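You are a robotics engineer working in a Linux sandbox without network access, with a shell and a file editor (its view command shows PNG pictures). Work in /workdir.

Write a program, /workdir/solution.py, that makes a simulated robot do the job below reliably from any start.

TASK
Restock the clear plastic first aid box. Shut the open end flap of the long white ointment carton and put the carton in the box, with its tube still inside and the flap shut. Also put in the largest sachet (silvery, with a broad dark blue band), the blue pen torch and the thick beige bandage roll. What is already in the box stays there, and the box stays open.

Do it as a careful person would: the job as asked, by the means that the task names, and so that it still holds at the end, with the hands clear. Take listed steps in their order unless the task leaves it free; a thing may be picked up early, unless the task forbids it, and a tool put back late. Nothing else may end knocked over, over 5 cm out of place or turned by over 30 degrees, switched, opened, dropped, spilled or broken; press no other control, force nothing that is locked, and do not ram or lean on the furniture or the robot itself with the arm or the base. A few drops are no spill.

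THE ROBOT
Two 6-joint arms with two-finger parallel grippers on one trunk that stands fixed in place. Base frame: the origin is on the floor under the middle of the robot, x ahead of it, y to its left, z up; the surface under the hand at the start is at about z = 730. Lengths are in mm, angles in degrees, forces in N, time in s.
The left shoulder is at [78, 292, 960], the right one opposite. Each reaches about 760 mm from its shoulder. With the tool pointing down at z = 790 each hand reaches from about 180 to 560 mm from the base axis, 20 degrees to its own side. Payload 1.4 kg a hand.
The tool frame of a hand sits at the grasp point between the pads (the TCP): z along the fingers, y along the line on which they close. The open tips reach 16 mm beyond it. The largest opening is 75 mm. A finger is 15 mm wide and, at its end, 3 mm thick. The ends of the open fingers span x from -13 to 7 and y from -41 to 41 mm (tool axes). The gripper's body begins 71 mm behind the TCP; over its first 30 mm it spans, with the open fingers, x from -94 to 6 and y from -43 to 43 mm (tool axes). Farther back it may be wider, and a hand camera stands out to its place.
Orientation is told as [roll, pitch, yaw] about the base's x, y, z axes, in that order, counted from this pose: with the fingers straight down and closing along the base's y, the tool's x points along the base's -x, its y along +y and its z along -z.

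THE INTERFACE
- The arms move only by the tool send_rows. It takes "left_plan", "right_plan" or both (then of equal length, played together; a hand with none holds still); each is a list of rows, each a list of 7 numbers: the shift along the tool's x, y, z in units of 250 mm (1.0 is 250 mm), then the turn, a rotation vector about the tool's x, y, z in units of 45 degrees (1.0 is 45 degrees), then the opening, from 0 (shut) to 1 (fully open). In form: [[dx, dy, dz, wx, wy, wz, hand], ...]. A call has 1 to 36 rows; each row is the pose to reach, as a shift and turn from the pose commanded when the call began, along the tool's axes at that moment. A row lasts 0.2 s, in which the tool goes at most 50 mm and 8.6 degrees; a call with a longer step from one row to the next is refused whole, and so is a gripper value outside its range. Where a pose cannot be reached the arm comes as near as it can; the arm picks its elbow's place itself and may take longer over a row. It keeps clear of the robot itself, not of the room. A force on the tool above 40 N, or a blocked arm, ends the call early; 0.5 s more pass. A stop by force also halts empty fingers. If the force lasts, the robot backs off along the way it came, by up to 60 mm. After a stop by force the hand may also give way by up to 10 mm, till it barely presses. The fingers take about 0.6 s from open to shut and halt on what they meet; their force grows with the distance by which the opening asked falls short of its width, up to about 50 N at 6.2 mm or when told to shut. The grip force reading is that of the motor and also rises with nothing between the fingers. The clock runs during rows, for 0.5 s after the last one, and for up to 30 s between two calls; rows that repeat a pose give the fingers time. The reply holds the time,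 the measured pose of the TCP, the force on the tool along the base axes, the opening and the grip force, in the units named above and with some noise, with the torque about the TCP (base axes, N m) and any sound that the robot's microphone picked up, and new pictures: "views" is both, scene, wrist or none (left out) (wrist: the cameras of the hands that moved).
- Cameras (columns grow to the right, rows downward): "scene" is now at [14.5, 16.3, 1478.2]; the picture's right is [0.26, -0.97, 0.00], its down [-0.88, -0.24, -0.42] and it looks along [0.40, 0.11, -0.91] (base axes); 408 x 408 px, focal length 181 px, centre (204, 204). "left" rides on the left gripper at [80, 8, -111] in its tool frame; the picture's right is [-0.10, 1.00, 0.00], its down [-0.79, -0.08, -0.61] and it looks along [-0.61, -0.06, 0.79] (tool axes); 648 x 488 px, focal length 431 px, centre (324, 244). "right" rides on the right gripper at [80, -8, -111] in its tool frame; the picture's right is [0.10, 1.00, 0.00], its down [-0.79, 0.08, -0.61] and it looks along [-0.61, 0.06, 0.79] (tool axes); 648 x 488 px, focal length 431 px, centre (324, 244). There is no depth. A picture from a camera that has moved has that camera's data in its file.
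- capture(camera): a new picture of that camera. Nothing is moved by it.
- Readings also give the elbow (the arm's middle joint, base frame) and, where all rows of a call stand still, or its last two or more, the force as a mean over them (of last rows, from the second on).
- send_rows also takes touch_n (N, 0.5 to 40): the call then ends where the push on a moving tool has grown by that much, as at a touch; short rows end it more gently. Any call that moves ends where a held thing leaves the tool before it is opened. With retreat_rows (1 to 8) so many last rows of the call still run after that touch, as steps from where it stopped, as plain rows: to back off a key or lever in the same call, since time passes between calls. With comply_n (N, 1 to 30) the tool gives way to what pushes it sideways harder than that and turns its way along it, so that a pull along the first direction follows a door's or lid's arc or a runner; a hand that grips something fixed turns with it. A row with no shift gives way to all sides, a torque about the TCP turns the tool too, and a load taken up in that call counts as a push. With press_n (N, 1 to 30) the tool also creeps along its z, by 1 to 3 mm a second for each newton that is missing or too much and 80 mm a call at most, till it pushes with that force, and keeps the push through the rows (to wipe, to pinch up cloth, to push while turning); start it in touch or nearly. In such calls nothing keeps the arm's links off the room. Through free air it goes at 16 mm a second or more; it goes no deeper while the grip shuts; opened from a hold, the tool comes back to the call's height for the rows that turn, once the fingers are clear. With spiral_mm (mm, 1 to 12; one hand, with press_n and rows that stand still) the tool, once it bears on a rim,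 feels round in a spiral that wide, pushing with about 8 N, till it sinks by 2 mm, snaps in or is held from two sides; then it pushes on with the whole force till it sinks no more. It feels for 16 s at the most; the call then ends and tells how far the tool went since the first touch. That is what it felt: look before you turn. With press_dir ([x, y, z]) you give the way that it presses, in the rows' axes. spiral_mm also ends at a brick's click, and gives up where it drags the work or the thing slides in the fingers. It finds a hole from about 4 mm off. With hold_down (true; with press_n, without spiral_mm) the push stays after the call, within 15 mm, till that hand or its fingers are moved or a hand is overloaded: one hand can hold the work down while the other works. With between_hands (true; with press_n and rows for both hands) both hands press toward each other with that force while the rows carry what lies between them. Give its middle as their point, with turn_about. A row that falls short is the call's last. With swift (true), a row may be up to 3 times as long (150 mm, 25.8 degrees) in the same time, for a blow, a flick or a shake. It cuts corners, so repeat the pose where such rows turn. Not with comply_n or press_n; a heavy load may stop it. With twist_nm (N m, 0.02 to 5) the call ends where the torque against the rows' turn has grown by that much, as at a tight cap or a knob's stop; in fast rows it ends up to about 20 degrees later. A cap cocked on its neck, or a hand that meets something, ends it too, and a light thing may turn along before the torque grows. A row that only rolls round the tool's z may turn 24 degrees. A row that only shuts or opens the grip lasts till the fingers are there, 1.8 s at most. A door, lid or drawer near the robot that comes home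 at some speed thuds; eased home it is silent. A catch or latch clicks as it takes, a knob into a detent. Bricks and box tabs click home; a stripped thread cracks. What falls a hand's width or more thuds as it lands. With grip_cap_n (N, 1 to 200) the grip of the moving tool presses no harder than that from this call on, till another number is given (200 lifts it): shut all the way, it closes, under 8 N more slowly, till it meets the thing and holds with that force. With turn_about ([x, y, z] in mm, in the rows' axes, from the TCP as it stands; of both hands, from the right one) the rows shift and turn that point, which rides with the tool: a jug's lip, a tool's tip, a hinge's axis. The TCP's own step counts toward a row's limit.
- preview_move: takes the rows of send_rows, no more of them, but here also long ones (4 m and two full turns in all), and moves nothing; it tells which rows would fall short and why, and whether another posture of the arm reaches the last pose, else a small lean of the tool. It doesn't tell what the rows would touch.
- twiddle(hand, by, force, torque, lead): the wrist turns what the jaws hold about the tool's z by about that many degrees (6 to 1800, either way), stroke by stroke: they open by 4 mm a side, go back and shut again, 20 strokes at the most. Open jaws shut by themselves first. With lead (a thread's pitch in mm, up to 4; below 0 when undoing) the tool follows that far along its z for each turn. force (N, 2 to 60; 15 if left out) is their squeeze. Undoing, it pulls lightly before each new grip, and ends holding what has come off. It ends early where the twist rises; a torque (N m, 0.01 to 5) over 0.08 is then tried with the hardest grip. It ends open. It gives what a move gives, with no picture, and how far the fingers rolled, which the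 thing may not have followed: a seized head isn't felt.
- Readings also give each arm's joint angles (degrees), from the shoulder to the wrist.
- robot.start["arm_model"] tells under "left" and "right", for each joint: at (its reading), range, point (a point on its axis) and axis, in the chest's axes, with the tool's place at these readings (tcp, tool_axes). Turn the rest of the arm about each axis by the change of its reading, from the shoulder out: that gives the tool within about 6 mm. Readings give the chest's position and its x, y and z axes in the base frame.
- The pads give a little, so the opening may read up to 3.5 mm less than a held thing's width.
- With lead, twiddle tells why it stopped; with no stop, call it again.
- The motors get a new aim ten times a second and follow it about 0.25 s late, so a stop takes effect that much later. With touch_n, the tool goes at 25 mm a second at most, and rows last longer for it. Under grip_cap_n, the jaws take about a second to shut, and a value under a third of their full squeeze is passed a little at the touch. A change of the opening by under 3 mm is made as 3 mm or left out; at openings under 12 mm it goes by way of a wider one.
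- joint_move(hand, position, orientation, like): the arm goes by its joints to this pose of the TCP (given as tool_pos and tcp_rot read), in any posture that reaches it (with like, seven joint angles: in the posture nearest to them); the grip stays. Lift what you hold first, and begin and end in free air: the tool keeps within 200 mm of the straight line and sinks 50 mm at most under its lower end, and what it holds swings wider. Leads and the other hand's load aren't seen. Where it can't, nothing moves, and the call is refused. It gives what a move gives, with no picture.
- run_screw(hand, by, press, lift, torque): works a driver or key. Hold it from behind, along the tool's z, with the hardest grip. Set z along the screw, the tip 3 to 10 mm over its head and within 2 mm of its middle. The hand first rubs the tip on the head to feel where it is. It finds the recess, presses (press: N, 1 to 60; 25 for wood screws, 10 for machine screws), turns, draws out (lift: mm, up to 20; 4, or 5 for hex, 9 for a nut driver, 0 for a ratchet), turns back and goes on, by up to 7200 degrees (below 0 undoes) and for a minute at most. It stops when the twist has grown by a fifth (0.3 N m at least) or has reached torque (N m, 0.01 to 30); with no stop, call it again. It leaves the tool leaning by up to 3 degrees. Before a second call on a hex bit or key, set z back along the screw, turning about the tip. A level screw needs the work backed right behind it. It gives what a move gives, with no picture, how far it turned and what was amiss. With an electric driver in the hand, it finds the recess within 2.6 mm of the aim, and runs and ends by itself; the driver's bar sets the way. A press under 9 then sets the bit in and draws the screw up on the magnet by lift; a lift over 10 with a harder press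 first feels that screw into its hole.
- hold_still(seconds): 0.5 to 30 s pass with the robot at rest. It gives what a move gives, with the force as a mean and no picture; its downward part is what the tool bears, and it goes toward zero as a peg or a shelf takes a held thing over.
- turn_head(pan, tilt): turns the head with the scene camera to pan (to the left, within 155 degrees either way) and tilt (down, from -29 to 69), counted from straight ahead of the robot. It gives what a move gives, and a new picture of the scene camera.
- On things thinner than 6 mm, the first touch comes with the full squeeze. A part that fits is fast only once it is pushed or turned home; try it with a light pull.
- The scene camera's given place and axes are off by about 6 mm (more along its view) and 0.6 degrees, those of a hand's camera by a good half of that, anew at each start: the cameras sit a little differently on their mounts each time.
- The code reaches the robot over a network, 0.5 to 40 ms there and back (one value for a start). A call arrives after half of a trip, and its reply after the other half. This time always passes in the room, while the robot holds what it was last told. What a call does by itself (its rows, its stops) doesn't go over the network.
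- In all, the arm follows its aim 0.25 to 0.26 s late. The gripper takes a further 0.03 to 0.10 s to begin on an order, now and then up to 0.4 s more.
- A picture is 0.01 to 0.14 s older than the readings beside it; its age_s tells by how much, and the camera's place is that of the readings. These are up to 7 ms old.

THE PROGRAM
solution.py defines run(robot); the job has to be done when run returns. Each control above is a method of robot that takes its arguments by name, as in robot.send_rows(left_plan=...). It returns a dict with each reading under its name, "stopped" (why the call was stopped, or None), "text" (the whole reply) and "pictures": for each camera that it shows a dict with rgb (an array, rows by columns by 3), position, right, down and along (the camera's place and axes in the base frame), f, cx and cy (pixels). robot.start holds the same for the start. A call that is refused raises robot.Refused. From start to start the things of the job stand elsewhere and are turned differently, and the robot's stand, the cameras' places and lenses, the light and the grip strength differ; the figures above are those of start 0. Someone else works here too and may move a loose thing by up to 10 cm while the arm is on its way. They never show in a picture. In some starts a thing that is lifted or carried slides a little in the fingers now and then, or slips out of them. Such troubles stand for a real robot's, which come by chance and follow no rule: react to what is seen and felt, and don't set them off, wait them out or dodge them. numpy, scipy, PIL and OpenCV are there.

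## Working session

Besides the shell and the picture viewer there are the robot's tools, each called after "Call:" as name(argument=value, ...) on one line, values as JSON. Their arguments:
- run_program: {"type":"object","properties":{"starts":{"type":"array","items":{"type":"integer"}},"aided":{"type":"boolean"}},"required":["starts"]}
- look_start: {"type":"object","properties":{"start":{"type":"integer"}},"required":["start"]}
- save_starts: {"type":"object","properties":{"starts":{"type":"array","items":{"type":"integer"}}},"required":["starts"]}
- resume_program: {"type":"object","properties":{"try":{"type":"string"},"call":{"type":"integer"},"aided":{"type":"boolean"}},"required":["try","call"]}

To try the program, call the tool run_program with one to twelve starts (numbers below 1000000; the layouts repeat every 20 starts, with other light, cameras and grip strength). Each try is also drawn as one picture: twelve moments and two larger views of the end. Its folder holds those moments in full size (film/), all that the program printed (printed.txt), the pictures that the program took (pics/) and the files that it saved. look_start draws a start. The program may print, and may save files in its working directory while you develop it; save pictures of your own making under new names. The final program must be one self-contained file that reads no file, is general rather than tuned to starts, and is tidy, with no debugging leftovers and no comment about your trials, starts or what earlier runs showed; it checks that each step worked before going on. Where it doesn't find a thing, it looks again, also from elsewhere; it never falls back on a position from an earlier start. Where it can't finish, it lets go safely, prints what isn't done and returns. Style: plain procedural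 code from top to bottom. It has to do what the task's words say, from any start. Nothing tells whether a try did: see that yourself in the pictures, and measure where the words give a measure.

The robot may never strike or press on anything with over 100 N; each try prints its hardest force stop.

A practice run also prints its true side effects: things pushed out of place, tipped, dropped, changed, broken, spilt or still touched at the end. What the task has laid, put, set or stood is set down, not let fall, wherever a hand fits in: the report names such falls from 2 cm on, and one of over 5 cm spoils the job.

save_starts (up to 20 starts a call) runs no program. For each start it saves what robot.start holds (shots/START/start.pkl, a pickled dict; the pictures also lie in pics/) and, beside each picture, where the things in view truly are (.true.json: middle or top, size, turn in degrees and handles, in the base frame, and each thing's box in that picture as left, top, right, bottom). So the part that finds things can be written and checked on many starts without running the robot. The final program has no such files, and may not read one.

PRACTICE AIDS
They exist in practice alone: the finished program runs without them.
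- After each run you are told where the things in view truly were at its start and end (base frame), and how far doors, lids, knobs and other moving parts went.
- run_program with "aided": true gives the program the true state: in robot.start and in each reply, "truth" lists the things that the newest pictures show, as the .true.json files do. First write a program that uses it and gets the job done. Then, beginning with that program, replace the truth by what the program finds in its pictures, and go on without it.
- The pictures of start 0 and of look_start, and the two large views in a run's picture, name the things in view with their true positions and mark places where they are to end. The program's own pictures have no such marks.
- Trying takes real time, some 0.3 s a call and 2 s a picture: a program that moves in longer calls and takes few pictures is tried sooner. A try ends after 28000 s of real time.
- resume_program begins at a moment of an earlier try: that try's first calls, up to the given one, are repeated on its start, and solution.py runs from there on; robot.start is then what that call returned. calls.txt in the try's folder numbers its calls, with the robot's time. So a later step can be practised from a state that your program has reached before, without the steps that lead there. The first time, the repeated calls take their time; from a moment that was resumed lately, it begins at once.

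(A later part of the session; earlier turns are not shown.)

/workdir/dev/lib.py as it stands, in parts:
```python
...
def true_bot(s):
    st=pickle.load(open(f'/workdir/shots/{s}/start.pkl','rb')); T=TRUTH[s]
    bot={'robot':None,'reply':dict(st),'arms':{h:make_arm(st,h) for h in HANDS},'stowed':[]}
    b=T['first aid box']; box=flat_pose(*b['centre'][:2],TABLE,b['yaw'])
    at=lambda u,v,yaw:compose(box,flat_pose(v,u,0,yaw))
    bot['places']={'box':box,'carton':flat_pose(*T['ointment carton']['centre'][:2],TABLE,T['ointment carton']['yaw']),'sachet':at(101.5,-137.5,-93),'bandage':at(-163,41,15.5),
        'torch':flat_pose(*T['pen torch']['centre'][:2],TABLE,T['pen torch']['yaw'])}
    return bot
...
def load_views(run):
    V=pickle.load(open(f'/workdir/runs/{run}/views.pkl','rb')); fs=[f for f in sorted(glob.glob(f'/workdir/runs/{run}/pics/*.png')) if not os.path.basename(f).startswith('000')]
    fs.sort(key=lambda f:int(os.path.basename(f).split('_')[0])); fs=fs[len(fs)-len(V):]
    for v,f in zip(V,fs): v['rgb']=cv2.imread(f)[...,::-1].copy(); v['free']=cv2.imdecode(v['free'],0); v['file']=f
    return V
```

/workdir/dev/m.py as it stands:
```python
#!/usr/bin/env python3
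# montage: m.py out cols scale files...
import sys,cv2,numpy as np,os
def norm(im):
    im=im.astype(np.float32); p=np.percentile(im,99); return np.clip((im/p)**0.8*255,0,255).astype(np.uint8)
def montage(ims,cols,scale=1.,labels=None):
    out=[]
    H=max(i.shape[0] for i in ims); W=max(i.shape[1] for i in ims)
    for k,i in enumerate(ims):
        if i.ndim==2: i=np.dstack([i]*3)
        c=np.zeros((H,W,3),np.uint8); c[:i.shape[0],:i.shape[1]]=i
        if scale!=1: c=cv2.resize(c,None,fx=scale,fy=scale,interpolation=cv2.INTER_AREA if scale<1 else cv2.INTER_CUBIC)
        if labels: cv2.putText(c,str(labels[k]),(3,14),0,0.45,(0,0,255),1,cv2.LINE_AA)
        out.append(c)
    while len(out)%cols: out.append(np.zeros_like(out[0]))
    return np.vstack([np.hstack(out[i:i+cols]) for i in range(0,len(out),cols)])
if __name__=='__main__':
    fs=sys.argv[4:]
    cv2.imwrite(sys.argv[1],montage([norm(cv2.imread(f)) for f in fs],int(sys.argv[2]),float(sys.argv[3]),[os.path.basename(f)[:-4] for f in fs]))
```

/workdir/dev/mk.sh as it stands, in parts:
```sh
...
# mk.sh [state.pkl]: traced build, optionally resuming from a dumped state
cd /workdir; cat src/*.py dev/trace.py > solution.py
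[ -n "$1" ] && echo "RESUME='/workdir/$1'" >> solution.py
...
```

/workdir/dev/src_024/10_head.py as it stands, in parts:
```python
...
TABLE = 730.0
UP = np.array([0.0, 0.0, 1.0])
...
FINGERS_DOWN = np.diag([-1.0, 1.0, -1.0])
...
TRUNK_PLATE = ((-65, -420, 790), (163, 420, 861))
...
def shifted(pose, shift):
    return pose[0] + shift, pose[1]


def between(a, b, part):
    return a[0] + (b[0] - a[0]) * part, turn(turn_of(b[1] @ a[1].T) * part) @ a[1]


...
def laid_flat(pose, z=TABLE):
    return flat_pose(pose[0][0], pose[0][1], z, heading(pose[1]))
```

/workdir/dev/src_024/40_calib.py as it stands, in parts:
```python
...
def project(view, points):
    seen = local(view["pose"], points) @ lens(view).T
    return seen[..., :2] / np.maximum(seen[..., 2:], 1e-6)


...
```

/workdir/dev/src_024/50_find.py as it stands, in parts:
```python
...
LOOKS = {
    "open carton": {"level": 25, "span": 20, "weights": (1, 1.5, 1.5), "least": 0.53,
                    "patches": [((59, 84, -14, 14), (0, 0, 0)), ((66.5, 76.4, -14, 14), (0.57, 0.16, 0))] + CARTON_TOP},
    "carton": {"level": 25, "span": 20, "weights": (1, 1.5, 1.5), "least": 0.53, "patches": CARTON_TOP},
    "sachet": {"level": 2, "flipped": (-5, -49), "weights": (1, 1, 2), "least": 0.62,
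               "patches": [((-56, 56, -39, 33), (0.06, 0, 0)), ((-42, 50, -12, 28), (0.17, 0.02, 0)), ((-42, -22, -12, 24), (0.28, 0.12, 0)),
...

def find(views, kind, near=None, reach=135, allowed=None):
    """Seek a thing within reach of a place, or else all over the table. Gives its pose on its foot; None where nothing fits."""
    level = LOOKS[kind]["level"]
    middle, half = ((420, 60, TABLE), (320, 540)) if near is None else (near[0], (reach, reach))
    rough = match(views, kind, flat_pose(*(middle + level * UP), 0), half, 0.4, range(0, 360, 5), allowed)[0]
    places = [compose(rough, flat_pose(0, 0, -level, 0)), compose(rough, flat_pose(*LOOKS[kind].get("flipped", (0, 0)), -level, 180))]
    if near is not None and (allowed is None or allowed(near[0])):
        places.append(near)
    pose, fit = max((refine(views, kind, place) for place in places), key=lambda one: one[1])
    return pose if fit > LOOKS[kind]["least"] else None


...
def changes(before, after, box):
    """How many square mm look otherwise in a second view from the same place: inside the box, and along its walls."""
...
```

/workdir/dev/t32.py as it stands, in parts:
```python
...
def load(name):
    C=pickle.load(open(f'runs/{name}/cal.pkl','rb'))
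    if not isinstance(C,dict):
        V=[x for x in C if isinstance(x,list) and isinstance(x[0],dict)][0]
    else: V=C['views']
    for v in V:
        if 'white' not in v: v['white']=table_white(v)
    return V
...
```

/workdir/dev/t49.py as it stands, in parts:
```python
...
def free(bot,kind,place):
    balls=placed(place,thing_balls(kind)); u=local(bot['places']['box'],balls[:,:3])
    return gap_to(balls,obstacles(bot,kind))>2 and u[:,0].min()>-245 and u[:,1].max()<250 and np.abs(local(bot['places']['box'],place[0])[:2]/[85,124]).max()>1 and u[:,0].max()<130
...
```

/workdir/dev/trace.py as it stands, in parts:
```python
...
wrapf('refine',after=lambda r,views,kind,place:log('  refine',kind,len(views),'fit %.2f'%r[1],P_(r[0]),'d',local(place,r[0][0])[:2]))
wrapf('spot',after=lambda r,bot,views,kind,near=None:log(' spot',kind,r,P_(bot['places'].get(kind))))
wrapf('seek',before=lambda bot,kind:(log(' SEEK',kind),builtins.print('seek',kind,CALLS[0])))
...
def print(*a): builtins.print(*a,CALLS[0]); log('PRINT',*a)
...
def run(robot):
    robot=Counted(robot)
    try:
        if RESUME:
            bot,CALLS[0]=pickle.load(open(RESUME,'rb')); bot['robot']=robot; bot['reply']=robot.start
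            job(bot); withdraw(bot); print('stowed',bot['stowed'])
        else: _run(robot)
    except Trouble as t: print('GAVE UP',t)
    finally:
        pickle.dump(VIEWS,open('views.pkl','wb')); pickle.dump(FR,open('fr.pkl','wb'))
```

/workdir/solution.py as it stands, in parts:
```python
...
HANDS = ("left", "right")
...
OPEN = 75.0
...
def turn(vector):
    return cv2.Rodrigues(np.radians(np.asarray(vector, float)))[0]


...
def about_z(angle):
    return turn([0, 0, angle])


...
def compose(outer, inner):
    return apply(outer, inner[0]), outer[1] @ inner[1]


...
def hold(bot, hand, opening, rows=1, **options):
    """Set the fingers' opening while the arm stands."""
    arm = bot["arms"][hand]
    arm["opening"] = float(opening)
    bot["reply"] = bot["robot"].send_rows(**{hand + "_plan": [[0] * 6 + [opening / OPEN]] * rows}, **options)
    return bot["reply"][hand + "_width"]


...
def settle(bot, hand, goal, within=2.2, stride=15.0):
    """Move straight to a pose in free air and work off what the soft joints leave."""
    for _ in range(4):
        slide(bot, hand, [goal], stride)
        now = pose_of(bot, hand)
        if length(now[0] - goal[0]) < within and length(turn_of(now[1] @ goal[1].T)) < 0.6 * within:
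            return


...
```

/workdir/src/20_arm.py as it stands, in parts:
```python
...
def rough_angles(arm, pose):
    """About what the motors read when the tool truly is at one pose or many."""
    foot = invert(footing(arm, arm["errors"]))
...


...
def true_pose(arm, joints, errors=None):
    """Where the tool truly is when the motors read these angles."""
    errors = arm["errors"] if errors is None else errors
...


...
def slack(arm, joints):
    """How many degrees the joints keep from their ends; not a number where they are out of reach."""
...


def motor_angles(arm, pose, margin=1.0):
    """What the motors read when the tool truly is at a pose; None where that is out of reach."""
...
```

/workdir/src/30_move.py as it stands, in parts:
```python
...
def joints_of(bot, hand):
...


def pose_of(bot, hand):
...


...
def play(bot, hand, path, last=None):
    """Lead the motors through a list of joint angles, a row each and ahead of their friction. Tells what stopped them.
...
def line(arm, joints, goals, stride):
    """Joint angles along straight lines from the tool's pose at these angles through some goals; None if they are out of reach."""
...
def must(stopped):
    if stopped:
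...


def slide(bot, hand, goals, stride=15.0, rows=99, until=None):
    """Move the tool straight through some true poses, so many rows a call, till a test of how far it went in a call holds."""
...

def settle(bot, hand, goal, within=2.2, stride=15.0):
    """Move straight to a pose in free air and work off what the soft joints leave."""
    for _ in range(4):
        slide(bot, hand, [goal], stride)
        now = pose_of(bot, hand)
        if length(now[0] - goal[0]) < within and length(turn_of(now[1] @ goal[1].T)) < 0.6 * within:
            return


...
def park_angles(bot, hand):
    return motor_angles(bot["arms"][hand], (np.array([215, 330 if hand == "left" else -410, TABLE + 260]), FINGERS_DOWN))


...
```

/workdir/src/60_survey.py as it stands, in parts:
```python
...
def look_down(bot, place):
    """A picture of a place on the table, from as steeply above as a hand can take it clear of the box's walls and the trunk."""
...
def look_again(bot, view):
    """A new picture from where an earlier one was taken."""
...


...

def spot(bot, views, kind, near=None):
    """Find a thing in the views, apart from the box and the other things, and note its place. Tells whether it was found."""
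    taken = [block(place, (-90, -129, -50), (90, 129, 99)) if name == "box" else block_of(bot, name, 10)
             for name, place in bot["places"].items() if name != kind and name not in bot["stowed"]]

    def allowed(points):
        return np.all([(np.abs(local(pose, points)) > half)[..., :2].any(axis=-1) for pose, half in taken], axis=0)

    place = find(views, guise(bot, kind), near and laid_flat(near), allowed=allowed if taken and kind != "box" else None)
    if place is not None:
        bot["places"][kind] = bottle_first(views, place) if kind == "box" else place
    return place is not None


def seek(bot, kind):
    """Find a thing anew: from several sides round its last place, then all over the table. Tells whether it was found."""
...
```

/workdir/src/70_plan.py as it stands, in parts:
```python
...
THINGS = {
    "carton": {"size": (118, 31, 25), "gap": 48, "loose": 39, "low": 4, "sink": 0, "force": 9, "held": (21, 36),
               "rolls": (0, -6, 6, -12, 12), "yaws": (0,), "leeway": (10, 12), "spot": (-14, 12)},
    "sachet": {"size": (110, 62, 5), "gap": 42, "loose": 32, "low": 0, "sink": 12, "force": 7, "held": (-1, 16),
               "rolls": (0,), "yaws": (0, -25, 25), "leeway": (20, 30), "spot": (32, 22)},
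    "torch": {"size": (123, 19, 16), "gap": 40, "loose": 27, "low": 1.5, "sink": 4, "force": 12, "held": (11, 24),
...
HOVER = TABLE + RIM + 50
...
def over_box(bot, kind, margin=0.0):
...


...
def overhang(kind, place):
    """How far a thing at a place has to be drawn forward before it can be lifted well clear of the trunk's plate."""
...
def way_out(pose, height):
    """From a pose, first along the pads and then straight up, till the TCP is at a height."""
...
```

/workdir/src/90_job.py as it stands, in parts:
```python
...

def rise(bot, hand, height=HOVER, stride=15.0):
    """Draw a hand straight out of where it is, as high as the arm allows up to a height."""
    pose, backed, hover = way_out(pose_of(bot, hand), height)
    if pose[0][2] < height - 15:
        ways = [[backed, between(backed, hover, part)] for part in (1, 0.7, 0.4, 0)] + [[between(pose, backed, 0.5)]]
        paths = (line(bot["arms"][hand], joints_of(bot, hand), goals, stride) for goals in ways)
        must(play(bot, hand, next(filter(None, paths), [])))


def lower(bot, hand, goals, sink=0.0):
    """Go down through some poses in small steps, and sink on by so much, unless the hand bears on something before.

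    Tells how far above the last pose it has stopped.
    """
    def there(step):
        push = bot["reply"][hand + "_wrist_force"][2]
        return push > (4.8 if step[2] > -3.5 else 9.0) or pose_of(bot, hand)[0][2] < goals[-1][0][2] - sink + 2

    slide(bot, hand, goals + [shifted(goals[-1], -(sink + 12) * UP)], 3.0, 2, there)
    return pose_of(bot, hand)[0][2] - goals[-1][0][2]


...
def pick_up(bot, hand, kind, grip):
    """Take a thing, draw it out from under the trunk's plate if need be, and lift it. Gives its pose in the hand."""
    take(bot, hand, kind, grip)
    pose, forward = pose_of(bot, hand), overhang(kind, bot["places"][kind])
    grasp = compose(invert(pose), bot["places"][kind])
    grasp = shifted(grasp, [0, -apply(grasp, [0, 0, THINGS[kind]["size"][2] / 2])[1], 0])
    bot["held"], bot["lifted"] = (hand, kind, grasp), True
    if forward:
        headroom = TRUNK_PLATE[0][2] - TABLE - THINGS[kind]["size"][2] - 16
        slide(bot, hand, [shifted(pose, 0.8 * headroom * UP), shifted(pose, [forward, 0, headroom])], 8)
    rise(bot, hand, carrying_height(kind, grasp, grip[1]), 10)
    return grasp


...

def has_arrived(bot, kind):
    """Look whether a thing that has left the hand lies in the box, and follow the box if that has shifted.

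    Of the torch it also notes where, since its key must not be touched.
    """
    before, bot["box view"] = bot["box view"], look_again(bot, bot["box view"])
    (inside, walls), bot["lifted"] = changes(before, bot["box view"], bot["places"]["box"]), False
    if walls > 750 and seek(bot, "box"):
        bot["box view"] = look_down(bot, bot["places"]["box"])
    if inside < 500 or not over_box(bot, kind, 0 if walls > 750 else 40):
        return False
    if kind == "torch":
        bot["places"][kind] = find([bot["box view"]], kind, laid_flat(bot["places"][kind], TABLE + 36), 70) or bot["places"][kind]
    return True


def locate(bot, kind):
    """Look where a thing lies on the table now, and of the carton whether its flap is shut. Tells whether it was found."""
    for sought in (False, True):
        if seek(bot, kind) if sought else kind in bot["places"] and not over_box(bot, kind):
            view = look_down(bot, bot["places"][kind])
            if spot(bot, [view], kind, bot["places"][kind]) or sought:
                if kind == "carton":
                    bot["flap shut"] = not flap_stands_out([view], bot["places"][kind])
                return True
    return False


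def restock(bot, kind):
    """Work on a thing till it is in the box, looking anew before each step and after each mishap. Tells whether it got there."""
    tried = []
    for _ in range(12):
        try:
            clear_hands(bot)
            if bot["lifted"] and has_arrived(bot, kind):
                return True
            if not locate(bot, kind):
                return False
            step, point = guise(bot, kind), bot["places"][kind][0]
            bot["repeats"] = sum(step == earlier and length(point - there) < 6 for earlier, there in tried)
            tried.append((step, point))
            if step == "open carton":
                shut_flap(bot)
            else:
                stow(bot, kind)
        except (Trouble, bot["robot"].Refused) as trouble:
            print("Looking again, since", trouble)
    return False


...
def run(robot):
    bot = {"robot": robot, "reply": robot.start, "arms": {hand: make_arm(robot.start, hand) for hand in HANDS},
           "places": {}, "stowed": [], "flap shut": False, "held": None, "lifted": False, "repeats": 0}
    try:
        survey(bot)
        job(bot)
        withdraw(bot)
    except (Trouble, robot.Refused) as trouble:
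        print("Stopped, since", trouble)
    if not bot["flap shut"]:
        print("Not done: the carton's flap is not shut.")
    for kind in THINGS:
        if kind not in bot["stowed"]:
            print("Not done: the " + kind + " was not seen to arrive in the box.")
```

```bash
cd /workdir && awk '$1>=180 && $1<=275' runs/026_start503/log.txt | grep -v "refine\|  play\|TEXT stops" | cut -c1-170 | head -60; python3 - <<'E'
import glob,re,collections
D=collections.defaultdict(list)
for d in sorted(glob.glob('runs/02[0146]_start*')):
    kind=None
    for l in open(d+'/log.txt'):
        m=re.search(r'== STATE (\w+)',l)
        if m: kind=m.group(1)
        m=re.search(r' changed (\d+) (\d+)',l)
        if m and 'PRINT' not in l: D[kind].append(int(m.group(1)))
for k,v in D.items(): print(k,sorted(v)[:14],max(v))
E
```

```text
182    lower 1.5 l tcp [ 187.1 -193.8  776.1] F [ 0.7 -3.  -0.9] w 39.9 g 0.1
183   TRACK torch fit 0.54 d [10.  -0.7] 0.5
191    TEXT left hand out of reach, approached as far as the arm can: row 1 (row 1: the arm would meet the robot's body; short by 3.0 mm and 0.0 degrees) None
191    lower 3.7 l tcp [ 189.3 -194.5  752.1] F [-1.9  3.7  3.9] w 39.9 g 0.4
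192   TRACK torch fit -0.59 None
192 PRINT Looking again, since the torch is no longer where it was
193    rise l tcp [ 190.4 -192.9  842.8] F [-5.4 11.8 -2.7] w 39.9 g 0.1 
193    rise r tcp [ 212.3 -409.4  992. ] F [ 2.7 -1.   1.3] w 75.0 g 0.1 
193 == STATE torch clock 307.9
196  spot torch True [ 187.  -195.7  730. ] 17.0
196  located torch True shut True
196  plan_take torch left [ 0. 12. -0.] 3.9
198    above l tcp [ 188.  -195.9  858. ] F [-2.8  9.9  0. ] w 39.9 g 0.1
202   TRACK torch fit 0.70 d [7.3 1.3] 0.5
208    lower -1.6 l tcp [ 187.1 -192.9  773. ] F [-1.2  1.3  0.3] w 39.9 g 0.1
209   TRACK torch fit 0.55 d [ 8. -0.] 0.5
216    TEXT left hand out of reach, approached as far as the arm can: row 2 (row 2: the arm would meet the robot's body; short by 4.0 mm and 0.0 degrees) None
217    lower 3.6 l tcp [ 190.  -195.8  752. ] F [-2.6  7.4  4. ] w 39.7 g 0.0
218   TRACK torch fit 0.20 None
218 PRINT Looking again, since the torch is no longer where it was
219    rise l tcp [ 192.5 -198.1  846.5] F [-1.2  3.7  0.4] w 39.9 g 0.0 
219    rise r tcp [ 209.7 -413.   993.4] F [ 2.8 -0.1  1.2] w 75.0 g 0.1 
219 == STATE torch clock 345.6
222  spot torch True [ 187.4 -195.6  730. ] 17.5
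222  located torch True shut True
222  plan_take torch left [-0. 12. -0.] 3.7
224    above l tcp [ 188.3 -194.2  862.8] F [ 0.4 -0.5  0.3] w 39.9 g 0.0
229   TRACK torch fit 0.64 d [10.  2.] 0.5
232    lower 0.9 l tcp [ 189.2 -193.5  775.5] F [ 1.5 -4.4  1.4] w 39.9 g 0.1
233   TRACK torch fit 0.58 d [10.  0.] 0.5
240    TEXT left hand out of reach, approached as far as the arm can: row 2 (row 2: the arm would meet the robot's body; short by 4.0 mm and 0.0 degrees) None
241    TEXT left hand out of reach, approached as far as the arm can: row 2 (row 2: the arm would meet the robot's body; short by 5.0 mm and 0.0 degrees) None
241    lower 3.7 l tcp [ 188.3 -194.1  752.1] F [-2.3  4.9  3.9] w 39.7 g 0.0
242   TRACK torch fit 0.28 None
243    hold 0.0 l tcp [ 189.2 -194.5  751.8] F [-2.5  5.6  4.2] w 18.8 g 9.9
244    hold 0.0 l tcp [ 188.3 -194.7  751.8] F [-3.   7.1  5.1] w 18.8 g 10.2
244 PRINT Looking again, since a pose is out of reach
245    rise l tcp [ 192.9 -190.7  837.5] F [-1.6  3.7 -2.4] w 18.8 g 10.1 
245  set_down [-164.8  -49.2    0. ] -92.5 tilt 0
247    above l tcp [387.   10.2 867.5] F [ 2.3 -2.8 -0.8] w 18.8 g 10.0
264    lower -4.7 l tcp [390.1  17.  747. ] F [-2.9  3.1  5.1] w 18.8 g 10.4
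265    hold 27 l tcp [391.2  14.9 748.2] F [-0.1  0.   0.7] w 26.8 g 0.1
266    rise l tcp [387.5  20.7 848.2] F [-0.1  0.8 -1.4] w 26.8 g 0.0 
266    rise l tcp [387.5  20.7 848.2] F [-0.1  0.8 -1.4] w 26.8 g 0.0 
266    rise r tcp [ 210.3 -412.5  994.8] F [ 3.1 -0.9  0.8] w 75.0 g 0.2 
269  changed 4 0
269 == STATE torch clock 423.2
272  spot torch True [388.4  16.9 730. ] -136.4
272  located torch True shut True
272  plan_take torch right [ 34.   12.2 174.8] 1.4
274    above r tcp [387.9  10.  861.6] F [0.4 0.4 1.3] w 39.0 g 0.0
carton [0, 1, 2967, 3312, 3905, 4011, 4016, 4021, 4195, 4222, 4237, 4348, 4808, 5213] 8007
sachet [646, 1373, 1521, 1541, 1751, 1935, 2184, 2330, 2444, 2476, 2704, 2770, 2839, 3001] 5644
torch [0, 0, 4, 10, 22, 1765, 1765, 2230, 2234, 2457, 2493, 2605, 2690, 2768] 5099
bandage [1216, 1881, 2085, 2332, 2340, 2371, 2559, 2572, 2606, 2660, 2745, 2758, 2763, 2825] 4670
```

```bash
cd /workdir && python3 - <<'E'
exec(open('dev/lib.py').read())
FR=pickle.load(open('runs/026_start503/fr.pkl','rb')); bot,_=pickle.load(open('runs/026_start503/state_219_torch.pkl','rb')); arm=bot['arms']['left']
print(arm['range'].T)
q=[f[4] for f in FR if f[0]==241][0]; P=true_pose(arm,q); print(q,P[0],slack(arm,q),overhang('torch',bot['places']['torch']))
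for d in ([0,0,0],[0,0,8],[0,0,22],[20,0,25],[40,0,27],[58,0,28],[100,0,28]):
    j=rough_angles(arm,shifted(P,d)); print(d,j,slack(arm,j),motor_angles(arm,shifted(P,d),0.3))
E
grep -h "^19[0-9]\|^2[01][0-9]" runs/026_start517/log.txt | grep -v refine | cut -c1-170 | head -24; grep "play 1[0-9]\|play [6-9] " runs/026_start515/log.txt runs/026_start517/log.txt runs/026_start513/log.txt| cut -c1-190
```

```text
[[-148.  -88.    2.  -88.    2. -118.]
 [ 173.  118.  175.   88.  178.  118.]]
[66.7 71.2 46.  60.4 79.3 86. ] [ 188.3 -194.1  752.1] 27.6 57.98772351555721
[0, 0, 0] [66.7 71.4 46.  60.4 79.4 86. ] 27.59944989917922 [66.7 71.2 46.  60.4 79.3 86. ]
[0, 0, 8] [66.7 70.6 45.7 61.5 79.4 86. ] 26.54753978217417 [66.7 70.4 45.7 61.5 79.3 86. ]
[0, 0, 22] [66.7 69.3 45.1 63.4 79.4 86. ] 24.57930472749824 [66.7 69.1 45.  63.4 79.3 86. ]
[20, 0, 25] [64.7 73.3 36.5 68.5 79.5 83.9] 19.489593786674334 [64.7 73.1 36.5 68.5 79.4 83.9]
[40, 0, 27] [62.7 81.3 19.8 77.6 79.5 81.9] 10.3954436203625 [62.7 81.2 19.6 77.7 79.4 81.9]
[58, 0, 28] [61.   nan  nan  nan 79.6 80.2] nan None
[100, 0, 28] [57.3  nan  nan  nan 79.8 76.3] nan None
190    hold 0.0 l tcp [ 222.5 -116.9  749.2] F [1.  0.9 4.5] w 18.6 g 15.6
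191    hold 0.0 l tcp [ 222.5 -116.9  749.2] F [0.  1.  5.7] w 18.6 g 15.8
192    play 7 l tcp [ 249.1 -117.   767.1] F [-7.1 10.4  1.6] w 18.6 g 15.3 err [  1.5  -0.1 -10.1] 
193    TEXT stopped in row 7 (left hand): the held thing left the tool; the commanded pose is now the measured one stopped in row 7 (left hand): the held thing left the t
193    play 10 l tcp [ 248.5 -115.8  821.7] F [-0.8 -0.5 -0.4] w 0.0 g 14.4 err [ -0.6   1.  -36.6] stopped in row 7 (left hand): the held thing left the tool; the comman
193 PRINT Looking again, since a hand was stopped: stopped in row 7 (left hand): the held thing left the tool; the commanded pose is now the measured one
194    hold 14.0 l tcp [ 248.3 -115.5  821.8] F [-1.1  1.7 -0.1] w 14.0 g 0.0
195    rise l tcp [ 247.3 -114.2  849.3] F [-1.3  1.6 -1.4] w 14.0 g 0.1 
195    rise r tcp [ 216.9 -410.1  992.8] F [-0.4  0.8 -0.7] w 75.0 g 0.0 
198  changed 10 0
198 == STATE torch clock 326.2
200  spot torch True [ 242.4 -118.7  730. ] -7.5
200  located torch True shut True
200  plan_take torch left [-8.  12.  -0.8] 4.1
202    above l tcp [ 250.  -111.2  856.4] F [-6.3  9.4  0.5] w 40.0 g 0.2
203    play 5 l tcp [ 244.9 -111.   794.8] F [0.9 0.  1.9] w 40.0 g 0.1 err [-1.3  1.4  0.8] 
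204   TRACK torch fit 0.88 d [0.7 2. ] 0.5
205    play 1 l tcp [ 245.8 -109.8  784. ] F [-0.6  0.9 -0.4] w 40.0 g 0.0 err [-0.6  0.7 -2.1] 
206    play 1 l tcp [ 245.9 -109.2  782.4] F [ 4.5 -5.  -2.3] w 40.0 g 0.1 err [-0.5  1.2 -3.7] 
207    play 1 l tcp [ 245.4 -109.8  785.1] F [-1.2  3.1 -1.1] w 40.0 g 0.0 err [-1.1  0.6 -1. ] 
208    play 2 l tcp [ 247.8 -113.7  784.9] F [-3.7  4.7  1.6] w 40.0 g 0.0 err [ 1.8 -2.6  4.9] 
209    play 2 l tcp [ 249.2 -114.2  780.8] F [-6.   7.4  0.8] w 40.0 g 0.1 err [ 2.9 -2.5  5.8] 
210    play 2 l tcp [ 248.6 -114.7  776.2] F [ 1.  -0.5  2.3] w 40.0 g 0.0 err [ 2.3 -3.   6. ] 
210    lower -1.2 l tcp [ 248.6 -114.7  776.2] F [ 1.  -0.5  2.3] w 40.0 g 0.0
runs/026_start515/log.txt:190    play 7 r tcp [ 249.8 -122.1  778. ] F [-2.9 -0.2  0.9] w 18.5 g 14.2 err [ 1.6  1.3 -3.6] 
runs/026_start517/log.txt:124    play 7 r tcp [558.2 -33.1 840. ] F [-0.6 -0.8 -1.9] w 39.2 g 0.0 err [ -5.9  -3.8 -17. ] 
runs/026_start517/log.txt:148    play 12 l tcp [543.7 118.4 834.3] F [ 0.3 -0.1 -2.3] w 5.6 g 7.1 err [ -4.6   1.8 -22.7] 
runs/026_start517/log.txt:192    play 7 l tcp [ 249.1 -117.   767.1] F [-7.1 10.4  1.6] w 18.6 g 15.3 err [  1.5  -0.1 -10.1] 
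runs/026_start517/log.txt:193    play 10 l tcp [ 248.5 -115.8  821.7] F [-0.8 -0.5 -0.4] w 0.0 g 14.4 err [ -0.6   1.  -36.6] stopped in row 7 (left hand): the held thing left the tool; the 
```

```bash
cd /workdir && python3 - <<'E'
p='src/30_move.py'; s=open(p).read()
s=s.replace('''def settle(bot, hand, goal''','''def slide_any(bot, hand, ways, stride):
    """Move the tool through the poses of the first of some ways that is in reach, if any. Tells what stopped it."""
    paths = (line(bot["arms"][hand], joints_of(bot, hand), goals, stride) for goals in ways)
    return play(bot, hand, next(filter(None, paths), []))


def settle(bot, hand, goal''')
s=s.replace('''    return motor_angles(bot["arms"][hand], (np.array([215, 330 if hand == "left" else -410, TABLE + 260]), FINGERS_DOWN))
''','''    place = [215, 330, TABLE + 260] if hand == "left" else [230, -380, TABLE + 290]
    return motor_angles(bot["arms"][hand], (np.array(place), FINGERS_DOWN))
''')
open(p,'w').write(s)

p='src/90_job.py'; s=open(p).read()
old=s[s.index('def rise'):s.index('def lower')]
s=s.replace(old,'''def rise(bot, hand, height=HOVER, stride=15.0):
    """Draw a hand straight out of where it is, as high as the arm allows up to a height. If it is caught, wriggle it free."""
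    for _ in range(6):
        pose, backed, hover = way_out(pose_of(bot, hand), height)
        ways = [[backed, between(backed, hover, part)] for part in (1, 0.7, 0.4, 0)] + [[between(pose, backed, 0.5)]]
        stopped = pose[0][2] < height - 15 and slide_any(bot, hand, ways, stride)
        if not stopped or "blocked" not in stopped:
            break
        play(bot, hand, [joints_of(bot, hand) + [0, 0, 0, 0, 0, roll] for roll in (4, 7, 2, -3, -7, -3, 0)])
    must(stopped)


''')
s=s.replace('''    bot["held"], bot["lifted"] = (hand, kind, grasp), True
    if forward:
        headroom = TRUNK_PLATE[0][2] - TABLE - THINGS[kind]["size"][2] - 16
        slide(bot, hand, [shifted(pose, 0.8 * headroom * UP), shifted(pose, [forward, 0, headroom])], 8)
''','''    bot["held"], bot["taken from"] = (hand, kind, grasp), bot["places"][kind]
    if forward:
        lifted = shifted(pose, (TRUNK_PLATE[0][2] - TABLE - THINGS[kind]["size"][2] - 20) * UP)
        must(slide_any(bot, hand, [[lifted, shifted(lifted, [forward, aside * forward, 0])] for aside in (0, 0.3, -0.3, 0.6, -0.6)], 8))
''')
old=s[s.index('def has_arrived'):s.index('def locate')]
s=s.replace(old,'''def has_arrived(bot, kind):
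    """Look whether a thing that has left the hand shows in the box and is gone from where it lay. Follows the box if that has shifted.

    Of the torch it also notes where it lies, since its key must not be touched.
    """
    before, bot["box view"] = bot["box view"], look_again(bot, bot["box view"])
    inside, walls = changes(before, bot["box view"], bot["places"]["box"])
    source, bot["taken from"] = bot["taken from"], None
    if walls > 750 and seek(bot, "box"):
        bot["box view"] = look_down(bot, bot["places"]["box"])
    if inside < 500 or not over_box(bot, kind, 0 if walls > 750 else 40) or spot(bot, [look_down(bot, source)], kind, source, 60):
        return False
    if kind == "torch":
        bot["places"][kind] = find([bot["box view"]], kind, laid_flat(bot["places"][kind], TABLE + 36), 70) or bot["places"][kind]
    return True


''')
s=s.replace('if bot["lifted"] and has_arrived','if bot["taken from"] and has_arrived').replace('"lifted": False','"taken from": None').replace('for _ in range(12):','for _ in range(16):')
open(p,'w').write(s)

p='src/60_survey.py'; s=open(p).read()
s=s.replace('def spot(bot, views, kind, near=None):','def spot(bot, views, kind, near=None, reach=135):')
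s=s.replace('near and laid_flat(near), allowed=allowed if','near and laid_flat(near), reach, allowed if')
open(p,'w').write(s)
p='src/50_find.py'; s=open(p).read()
s=s.replace('def find(views, kind, near=None, reach=135, allowed=None):','def find(views, kind, near, reach, allowed=None):')
open(p,'w').write(s)
p='src/70_plan.py'; s=open(p).read()
s=s.replace('"held": (-1, 16)','"held": (0.4, 16)')
open(p,'w').write(s)
p='dev/trace.py'; s=open(p).read()
s=s.replace("lambda r,bot,views,kind,near=None:log","lambda r,bot,views,kind,*a:log").replace("bot['robot']=robot; bot['reply']=robot.start\n","bot['robot']=robot; bot['reply']=robot.start; bot.setdefault('taken from',None)\n")
open(p,'w').write(s)
E
grep -n "lifted" src/*.py; grep -h "hold 0 \|hold 0.0 " runs/026_start*/log.txt | awk '$(NF-2)<3{printf "%s/%s ", $(NF-2),$NF}'
cat > dev/t54.py <<'E'
exec(open('dev/lib.py').read())
b=true_bot(0); q=park_angles(b,'right'); print(q,slack(b['arms']['right'],q))
res={k:[] for k in THINGS}
for d in sorted(glob.glob('runs/026_start*'))+sorted(glob.glob('runs/024_start*'))[:8]:
    V=load_views(d[5:]); src={}
    for v in V:
        for k in THINGS:
            if k in v['places'] and k not in v['stowed'] and abs(v['places'][k][0][2]-TABLE)<.01 and not over_box({'places':v['places']},k): src[k]=v['places'][k]
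        for k in v['stowed']:
            px=project(v,src[k][0]); 
            if not(60<px[0]<590 and 40<px[1]<330) or v['pose'][0][2]<950: continue
            bot={'places':dict(v['places']),'stowed':[n for n in v['stowed'] if n!=k],'flap shut':True}
            fits=[]; r0=refine
            def refine(*a):
                r=r0(*a); fits.append(r[1]); return r
            ok=spot(bot,[v],k,src[k],60); refine=r0
            res[k].append((round(max(fits),2),d[-3:],v['call']))
for k in res: print(k,LOOKS[k]['least'],len(res[k]),sorted(res[k])[::-1][:6])
E
python3 dev/t54.py
```

```text
src/70_plan.py:91:    """How far a thing at a place has to be drawn forward before it can be lifted well clear of the trunk's plate."""
src/90_job.py:87:        lifted = shifted(pose, (TRUNK_PLATE[0][2] - TABLE - THINGS[kind]["size"][2] - 20) * UP)
src/90_job.py:88:        must(slide_any(bot, hand, [[lifted, shifted(lifted, [forward, aside * forward, 0])] for aside in (0, 0.3, -0.3, 0.6, -0.6)], 8))
0.0/0.0 0.2/0.1 0.0/39.2 0.0/0.0 0.0/0.0 0.0/0.1 0.0/37.6 0.0/42.2 0.0/0.1 0.0/0.1 0.8/0.1 0.0/0.2 [-20.5  -8.9 103.6  85.2  90.  -20.5] 2.7666238892856114
carton 0.53 49 [(0.37, '503', 272), (0.37, '408', 258), (0.37, '403', 132), (0.36, '503', 133), (0.35, '513', 150), (0.3, '405', 128)]
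sachet 0.62 31 [(0.35, '502', 232), (0.35, '414', 207), (0.33, '502', 197), (0.33, '414', 246), (0.33, '404', 251), (0.32, '404', 212)]
torch 0.55 11 [(0.03, '404', 215), (0.02, '513', 247), (0.02, '503', 350), (0.02, '500', 204), (0.01, '511', 206), (0.01, '509', 232)]
bandage 0.6 0 []
```

```bash
cd /workdir && python3 - <<'E'
p='src/30_move.py'; s=open(p).read()
s=s.replace('''    return motor_angles(bot["arms"][hand], (np.array(place), FINGERS_DOWN))
''','''    return rough_angles(bot["arms"][hand], (np.array(place), turn([0, -8, 0]) @ FINGERS_DOWN))
''')
open(p,'w').write(s)
E
python3 - <<'E'
exec(open('/workdir/dev/lib.py').read())
m=[]
for d in sorted(glob.glob('/workdir/runs/026_start*')):
    b,_=pickle.load(open(sorted(glob.glob(d+'/state_*'))[0],'rb')); print([round(float(slack(b['arms'][h],park_angles(b,h))),1) for h in HANDS],[true_pose(b['arms'][h],park_angles(b,h))[0] for h in HANDS])
E
cat > dev/probe.py <<'E'

def run(robot):
    import pickle
    bot,_=pickle.load(open('/workdir/runs/026_start501/state_211_bandage.pkl','rb')); bot['robot']=robot; bot['reply']=robot.start
    FR=pickle.load(open('/workdir/runs/026_start501/fr.pkl','rb')); f=[f for f in FR if f[0]==193][0]
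    arm=bot['arms']['left']; arm['told'],arm['lead'],arm['opening']=f[2],f[3],27.
    p=play
    def play2(*a):
        r=p(*a); print(len(a[2]),bot['reply']['clock'],pose_of(bot,'left')[0].round(1),bot['reply']['left_wrist_force'],r); return r
    globals()['play']=play2
    rise(bot,'left')
E
cat src/*.py dev/probe.py > solution.py
```

```text
[12.0, 8.8] [array([214.8, 329.7, 989.1]), array([ 230.4, -379.7, 1019.8])]
[13.1, 9.3] [array([213.6, 329.7, 988.2]), array([ 229.9, -379.5, 1019.4])]
[13.9, 9.1] [array([214.7, 329.8, 989.6]), array([ 230.8, -380. , 1019.8])]
[15.7, 12.4] [array([215.5, 329.8, 990. ]), array([ 231.8, -380.4, 1021.3])]
[12.5, 10.3] [array([215.3, 329.8, 989.6]), array([ 231.4, -380.1, 1021.3])]
[12.7, 5.4] [array([215.6, 329.7, 990.2]), array([ 231.9, -380.3, 1021.4])]
[12.4, 7.9] [array([216.4, 329.9, 990.9]), array([ 232.2, -380.4, 1021.2])]
[11.8, 6.3] [array([215.4, 329.9, 989.6]), array([ 229.7, -379.4, 1018.9])]
[13.1, 9.4] [array([215.1, 329.8, 989.7]), array([ 231.1, -380. , 1020.2])]
[16.5, 8.2] [array([213.4, 329.5, 988.2]), array([ 229.9, -379.6, 1018.8])]
[12.9, 5.6] [array([217.5, 330.1, 992. ]), array([ 232.3, -380.6, 1021.3])]
[16.2, 8.8] [array([216.4, 330.1, 991.7]), array([ 230.2, -379.6, 1019.5])]
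```

Call:
resume_program(try="026_start501", call=194)

```text
start 501: the program crashed; ended at 325 s after 3 calls; force stops 1, the hardest at 40 N; side effects: pen torch is still touched; picture: runs/029_start501/film.png
truly, at the start (base frame, mm): carton flap middle [267.0, 183.0, 758.0], turned to 100.0 degrees (shut 0.0, open 150.0); ointment carton middle [268.0, 254.0, 742.0], turned -91.0 degrees; first aid box middle [436.0, 311.0, 770.0], turned 1.0 degrees; rehydration salts sachet middle [300.0, 414.0, 732.0]; pen torch middle [271.0, -16.0, 738.0], turned -18.0 degrees; crepe bandage middle [480.0, 148.0, 750.0]; torch key middle [294.0, -24.0, 748.0], slid to -0.0 (shut 0.0, open 2.0); gauze bandage middle [394.0, 317.0, 751.0]; clear plastic bag middle [430.0, 329.0, 761.0]; surgical tape roll middle [389.0, 230.0, 757.0], turned 90.0 degrees; gauze swab middle [427.0, 302.0, 757.0], its own corners [[410.0, 257.0, 769.0], [472.0, 285.0, 751.0], [445.0, 347.0, 750.0], [383.0, 321.0, 771.0]], 100% lying open; blister pack middle [400.0, -70.0, 732.0], turned 0.0 degrees; bottle cap middle [416.0, 245.0, 750.0], turned 91.0 degrees; cotton wool roll middle [437.0, 388.0, 753.0]; first aid lid middle [436.0, 310.0, 736.0], turned -179.0 degrees; antiseptic bottle middle [455.0, 245.0, 750.0], turned 91.0 degrees
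truly, at the end (base frame, mm): carton flap middle [443.0, 374.0, 760.0], turned to 0.0 degrees (shut 0.0, open 150.0); ointment carton middle [425.0, 316.0, 759.0], turned 73.0 degrees; first aid box middle [435.0, 311.0, 770.0], turned 1.0 degrees; rehydration salts sachet middle [468.0, 321.0, 752.0]; pen torch middle [394.0, 319.0, 774.0], turned -97.0 degrees; crepe bandage middle [480.0, 148.0, 750.0]; torch key middle [393.0, 296.0, 785.0], slid to -0.0 (shut 0.0, open 2.0); gauze bandage middle [390.0, 320.0, 750.0]; clear plastic bag middle [420.0, 330.0, 752.0]; gauze swab middle [414.0, 306.0, 747.0], its own corners [[392.0, 262.0, 751.0], [451.0, 283.0, 743.0], [434.0, 350.0, 738.0], [379.0, 325.0, 767.0]], 86% lying open; first aid lid middle [435.0, 311.0, 736.0], turned -179.0 degrees; surgical tape roll middle [390.0, 231.0, 756.0], turned 89.0 degrees; cotton wool roll middle [437.0, 396.0, 753.0]; antiseptic bottle middle [456.0, 243.0, 750.0], turned 93.0 degrees; hand gel pump bottle pump middle [262.0, -525.0, 928.0], slid to -0.0 (shut 0.0, open 13.0); plaster strip middle [568.0, 272.0, 731.0], its own corners [[525.0, 206.0, 731.0], [611.0, 206.0, 731.0], [611.0, 338.0, 731.0], [525.0, 338.0, 730.0]], 100% lying open
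truly, parts that move: carton flap turns from 0 (shut) to 150 (open) degrees: 100 at the start, -0 to 100 on the way, 0 at the end; torch key slides from 0 (shut) to 2 (open) mm: -0 at the start, -0 to -0 on the way, -0 at the end; hand gel pump bottle pump slides from 0 (shut) to 13 (open) mm: -0 at the start, -0 to -0 on the way, -0 at the end
6 320.7 [390.4 319.5 783.1] [-0.2, -0.4, -1.2] stopped in row 6 (left hand): the arm was blocked; the commanded pose is now the measured one
7 322.7 [390.  319.6 783.2] [-2.4, 0.7, -1.0] None
6 324.7 [389.9 320.2 783.7] [0.5, -1.2, -0.4] stopped in row 6 (left hand): the force on the tool passed its limit at 40 N (the readings are from after the stop); the commanded pose is now the measured one
Traceback (most recent call last):
  File "solution.py", line 1418, in run
    rise(bot,'left')
    ~~~~^^^^^^^^^^^^
  File "solution.py", line 1170, in rise
    must(stopped)
    ~~~~^^^^^^^^^
  File "solution.py", line 333, in must
    raise Trouble("a hand was stopped: " + stopped)
<run_path>.Trouble: a hand was stopped: stopped in row 6 (left hand): the force on the tool passed its limit at 40 N (the readings are from after the stop); the commanded pose is now the measured one
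```

```bash
cd /workdir && python3 - <<'E'
p='src/90_job.py'; s=open(p).read()
old=s[s.index('def rise'):s.index('def lower')]
s=s.replace(old,'''def wriggle(bot, hand):
    """Work a caught hand to and fro under a light pull till it comes free."""
    start = pose_of(bot, hand)
    slide_any(bot, hand, [[shifted(start, 30 * UP)]], 10)
    for _ in range(12):
        pose = pose_of(bot, hand)
        if pose[0][2] > start[0][2] + 12:
            return
        slide_any(bot, hand, [[compose(pose, (np.array([sway, 0, 0]), about_z(0.8 * sway))) for sway in (10, -10, 0)]], 12)


def rise(bot, hand, height=HOVER, stride=15.0):
    """Draw a hand straight out of where it is, as high as the arm allows up to a height."""
    pose, backed, hover = way_out(pose_of(bot, hand), height)
    ways = [[backed, between(backed, hover, part)] for part in (1, 0.7, 0.4, 0)] + [[between(pose, backed, 0.5)]]
    stopped = pose[0][2] < height - 15 and slide_any(bot, hand, ways, stride)
    if stopped and not bot["held"]:
        wriggle(bot, hand)
    must(stopped)


''')
open(p,'w').write(s)
s=open('dev/probe.py').read().replace("    rise(bot,'left')\n","    for _ in range(4):\n        try: rise(bot,'left'); break\n        except Trouble as t: print('T')\n"); open('dev/probe.py','w').write(s)
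E
cat src/*.py dev/probe.py > solution.py
```

```text
(no output)
```

Call:
resume_program(try="026_start501", call=194)

```text
start 501: the program ran to its end; ended at 362 s after 12 calls; force stops 0; side effects: none; picture: runs/030_start501/film.png
truly, at the start (base frame, mm): carton flap middle [267.0, 183.0, 758.0], turned to 100.0 degrees (shut 0.0, open 150.0); ointment carton middle [268.0, 254.0, 742.0], turned -91.0 degrees; first aid box middle [436.0, 311.0, 770.0], turned 1.0 degrees; rehydration salts sachet middle [300.0, 414.0, 732.0]; pen torch middle [271.0, -16.0, 738.0], turned -18.0 degrees; crepe bandage middle [480.0, 148.0, 750.0]; torch key middle [294.0, -24.0, 748.0], slid to -0.0 (shut 0.0, open 2.0); gauze bandage middle [394.0, 317.0, 751.0]; clear plastic bag middle [430.0, 329.0, 761.0]; surgical tape roll middle [389.0, 230.0, 757.0], turned 90.0 degrees; gauze swab middle [427.0, 302.0, 757.0], its own corners [[410.0, 257.0, 769.0], [472.0, 285.0, 751.0], [445.0, 347.0, 750.0], [383.0, 321.0, 771.0]], 100% lying open; blister pack middle [400.0, -70.0, 732.0], turned 0.0 degrees; bottle cap middle [416.0, 245.0, 750.0], turned 91.0 degrees; cotton wool roll middle [437.0, 388.0, 753.0]; first aid lid middle [436.0, 310.0, 736.0], turned -179.0 degrees; antiseptic bottle middle [455.0, 245.0, 750.0], turned 91.0 degrees
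truly, at the end (base frame, mm): carton flap middle [447.0, 371.0, 758.0], turned to -0.0 degrees (shut 0.0, open 150.0); ointment carton middle [427.0, 314.0, 758.0], turned 70.0 degrees; first aid box middle [435.0, 311.0, 770.0], turned 1.0 degrees; rehydration salts sachet middle [471.0, 321.0, 752.0]; pen torch middle [385.0, 319.0, 773.0], turned -100.0 degrees; crepe bandage middle [480.0, 148.0, 750.0]; torch key middle [379.0, 296.0, 783.0], slid to -0.0 (shut 0.0, open 2.0); gauze bandage middle [390.0, 320.0, 750.0]; clear plastic bag middle [420.0, 330.0, 752.0]; gauze swab middle [414.0, 306.0, 747.0], its own corners [[393.0, 262.0, 751.0], [451.0, 284.0, 742.0], [433.0, 350.0, 738.0], [379.0, 324.0, 763.0]], 85% lying open; surgical tape roll middle [389.0, 231.0, 757.0], turned 89.0 degrees; first aid lid middle [435.0, 311.0, 736.0], turned -179.0 degrees; hand gel pump bottle pump middle [262.0, -525.0, 928.0], slid to -0.0 (shut 0.0, open 13.0); cotton wool roll middle [437.0, 397.0, 753.0]; antiseptic bottle middle [456.0, 242.0, 750.0], turned 94.0 degrees; lid middle [355.0, -490.0, 859.0], turned 80.0 degrees
truly, parts that move: carton flap turns from 0 (shut) to 150 (open) degrees: 100 at the start, -0 to 100 on the way, -0 at the end; torch key slides from 0 (shut) to 2 (open) mm: -0 at the start, -0 to -0 on the way, -0 at the end; hand gel pump bottle pump slides from 0 (shut) to 13 (open) mm: -0 at the start, -0 to -0 on the way, -0 at the end
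6 320.7 [390.4 319.5 783.1] [-0.2, -0.4, -1.2] stopped in row 6 (left hand): the arm was blocked; the commanded pose is now the measured one
4 322.1 [390.9 318.9 785.3] [1.6, 0.4, -12.7] None
19 326.4 [389.9 319.6 785.5] [3.6, -1.7, -11.4] None
19 330.7 [389.5 320.2 786. ] [-2.3, -1.0, -8.5] None
19 335.1 [389.5 319.3 786.8] [9.7, -0.7, -12.3] None
19 339.4 [388.7 319.2 786.9] [3.8, 0.5, -10.3] None
19 343.7 [387.9 319.3 787.1] [4.3, -1.2, -10.1] None
19 348.1 [388.6 319.2 787.4] [4.8, -0.2, -9.4] None
19 352.4 [387.8 319.8 787.6] [2.0, -0.1, -9.7] None
19 356.7 [387.7 319.3 788.2] [3.6, -0.3, -8.6] None
19 361.1 [387.6 318.4 811.6] [3.5, -0.7, -1.5] None
T
4 362.4 [395.4 318.2 855.5] [-0.9, -0.6, -2.3] None
```

```bash
cd /workdir && python3 - <<'E'
p='src/90_job.py'; s=open(p).read()
old=s[s.index('def wriggle'):s.index('def rise')]
s=s.replace(old,'''def wriggle(bot, hand):
    """Work the fingers of a caught hand to and fro under a light pull till it comes free."""
    start, opening = pose_of(bot, hand), bot["arms"][hand]["opening"]
    slide_any(bot, hand, [[shifted(start, 30 * UP)]], 10)
    for wider in (8, 0) * 6:
        if pose_of(bot, hand)[0][2] < start[0][2] + 12:
            hold(bot, hand, min(opening + wider, OPEN), rows=3)


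''')
open(p,'w').write(s)
s=open('dev/probe.py').read().replace("    globals()['play']=play2\n","""    globals()['play']=play2
    h=hold
    def hold2(*a,**k):
        r=h(*a,**k); print('hold',a[2],r,bot['reply']['clock'],pose_of(bot,'left')[0].round(1)); return r
    globals()['hold']=hold2
"""); open('dev/probe.py','w').write(s)
E
cat src/*.py dev/probe.py > solution.py
```

```text
(no output)
```

Call:
resume_program(try="026_start501", call=194)

```text
start 501: the program ran to its end; ended at 354 s after 15 calls; force stops 0; side effects: none; picture: runs/031_start501/film.png
truly, at the start (base frame, mm): carton flap middle [267.0, 183.0, 758.0], turned to 100.0 degrees (shut 0.0, open 150.0); ointment carton middle [268.0, 254.0, 742.0], turned -91.0 degrees; first aid box middle [436.0, 311.0, 770.0], turned 1.0 degrees; rehydration salts sachet middle [300.0, 414.0, 732.0]; pen torch middle [271.0, -16.0, 738.0], turned -18.0 degrees; crepe bandage middle [480.0, 148.0, 750.0]; torch key middle [294.0, -24.0, 748.0], slid to -0.0 (shut 0.0, open 2.0); gauze bandage middle [394.0, 317.0, 751.0]; clear plastic bag middle [430.0, 329.0, 761.0]; surgical tape roll middle [389.0, 230.0, 757.0], turned 90.0 degrees; gauze swab middle [427.0, 302.0, 757.0], its own corners [[410.0, 257.0, 769.0], [472.0, 285.0, 751.0], [445.0, 347.0, 750.0], [383.0, 321.0, 771.0]], 100% lying open; blister pack middle [400.0, -70.0, 732.0], turned 0.0 degrees; bottle cap middle [416.0, 245.0, 750.0], turned 91.0 degrees; cotton wool roll middle [437.0, 388.0, 753.0]; first aid lid middle [436.0, 310.0, 736.0], turned -179.0 degrees; antiseptic bottle middle [455.0, 245.0, 750.0], turned 91.0 degrees
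truly, at the end (base frame, mm): carton flap middle [449.0, 372.0, 758.0], turned to 0.0 degrees (shut 0.0, open 150.0); ointment carton middle [429.0, 316.0, 758.0], turned 70.0 degrees; first aid box middle [435.0, 311.0, 770.0], turned 1.0 degrees; rehydration salts sachet middle [472.0, 319.0, 752.0]; pen torch middle [393.0, 319.0, 774.0], turned -98.0 degrees; crepe bandage middle [480.0, 148.0, 750.0]; torch key middle [390.0, 296.0, 784.0], slid to -0.0 (shut 0.0, open 2.0); hand gel pump bottle pump middle [262.0, -525.0, 928.0], slid to -0.0 (shut 0.0, open 13.0); gauze bandage middle [390.0, 320.0, 751.0]; clear plastic bag middle [421.0, 330.0, 752.0]; gauze swab middle [415.0, 305.0, 748.0], its own corners [[393.0, 262.0, 750.0], [452.0, 283.0, 743.0], [436.0, 350.0, 739.0], [379.0, 324.0, 766.0]], 86% lying open; surgical tape roll middle [392.0, 229.0, 756.0], turned 88.0 degrees; first aid lid middle [435.0, 311.0, 736.0], turned -179.0 degrees; cotton wool roll middle [437.0, 396.0, 753.0]; antiseptic bottle middle [456.0, 242.0, 750.0], turned 94.0 degrees; lid middle [355.0, -490.0, 859.0], turned 80.0 degrees
truly, parts that move: carton flap turns from 0 (shut) to 150 (open) degrees: 100 at the start, -0 to 100 on the way, 0 at the end; torch key slides from 0 (shut) to 2 (open) mm: -0 at the start, -0 to -0 on the way, -0 at the end; hand gel pump bottle pump slides from 0 (shut) to 13 (open) mm: -0 at the start, -0 to -0 on the way, -0 at the end
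6 320.7 [390.4 319.5 783.1] [-0.1, -0.5, -1.1] stopped in row 6 (left hand): the arm was blocked; the commanded pose is now the measured one
4 322.1 [390.8 319.5 785.3] [3.3, -0.4, -12.6] None
hold 35.0 33.0 326.2 [390.1 319.6 783.2]
hold 27.0 28.1 329.6 [390.1 319.6 783.2]
hold 35.0 33.0 331.3 [390.1 319.6 783.2]
hold 27.0 29.8 334.0 [390.1 319.6 783.2]
hold 35.0 33.0 335.7 [390.1 319.6 783.2]
hold 27.0 29.8 339.2 [390.1 319.6 783.2]
hold 35.0 33.0 340.9 [390.1 319.6 783.2]
hold 27.0 29.9 344.7 [390.1 319.6 783.2]
hold 35.0 32.6 346.4 [390.1 319.6 783.2]
hold 27.0 29.8 350.1 [390.1 319.6 783.2]
hold 35.0 34.7 351.4 [390.1 319.6 783.2]
hold 27.0 28.7 352.7 [390.1 319.6 783.2]
T
6 354.4 [389.7 320.3 885.7] [-1.2, -0.3, -3.4] None
```

```bash
cd /workdir && python3 - <<'E'
p='src/90_job.py'; s=open(p).read()
old=s[s.index('def wriggle'):s.index('def lower')]
s=s.replace(old,'''def rise(bot, hand, height=HOVER, stride=15.0):
    """Draw a hand straight out of where it is, as high as the arm allows up to a height. Empty fingers that are caught work loose."""
    opening = bot["arms"][hand]["opening"]
    for wider in (8, 0, 8, 0):
        pose, backed, hover = way_out(pose_of(bot, hand), height)
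        ways = [[backed, between(backed, hover, part)] for part in (1, 0.7, 0.4, 0)] + [[between(pose, backed, 0.5)]]
        stopped = pose[0][2] < height - 15 and slide_any(bot, hand, ways, stride)
        if not stopped or bot["held"]:
            break
        hold(bot, hand, min(opening + wider, OPEN), rows=3)
    must(stopped)


''')
open(p,'w').write(s)
E
cat src/*.py dev/probe.py > solution.py
```

```text
(no output)
```

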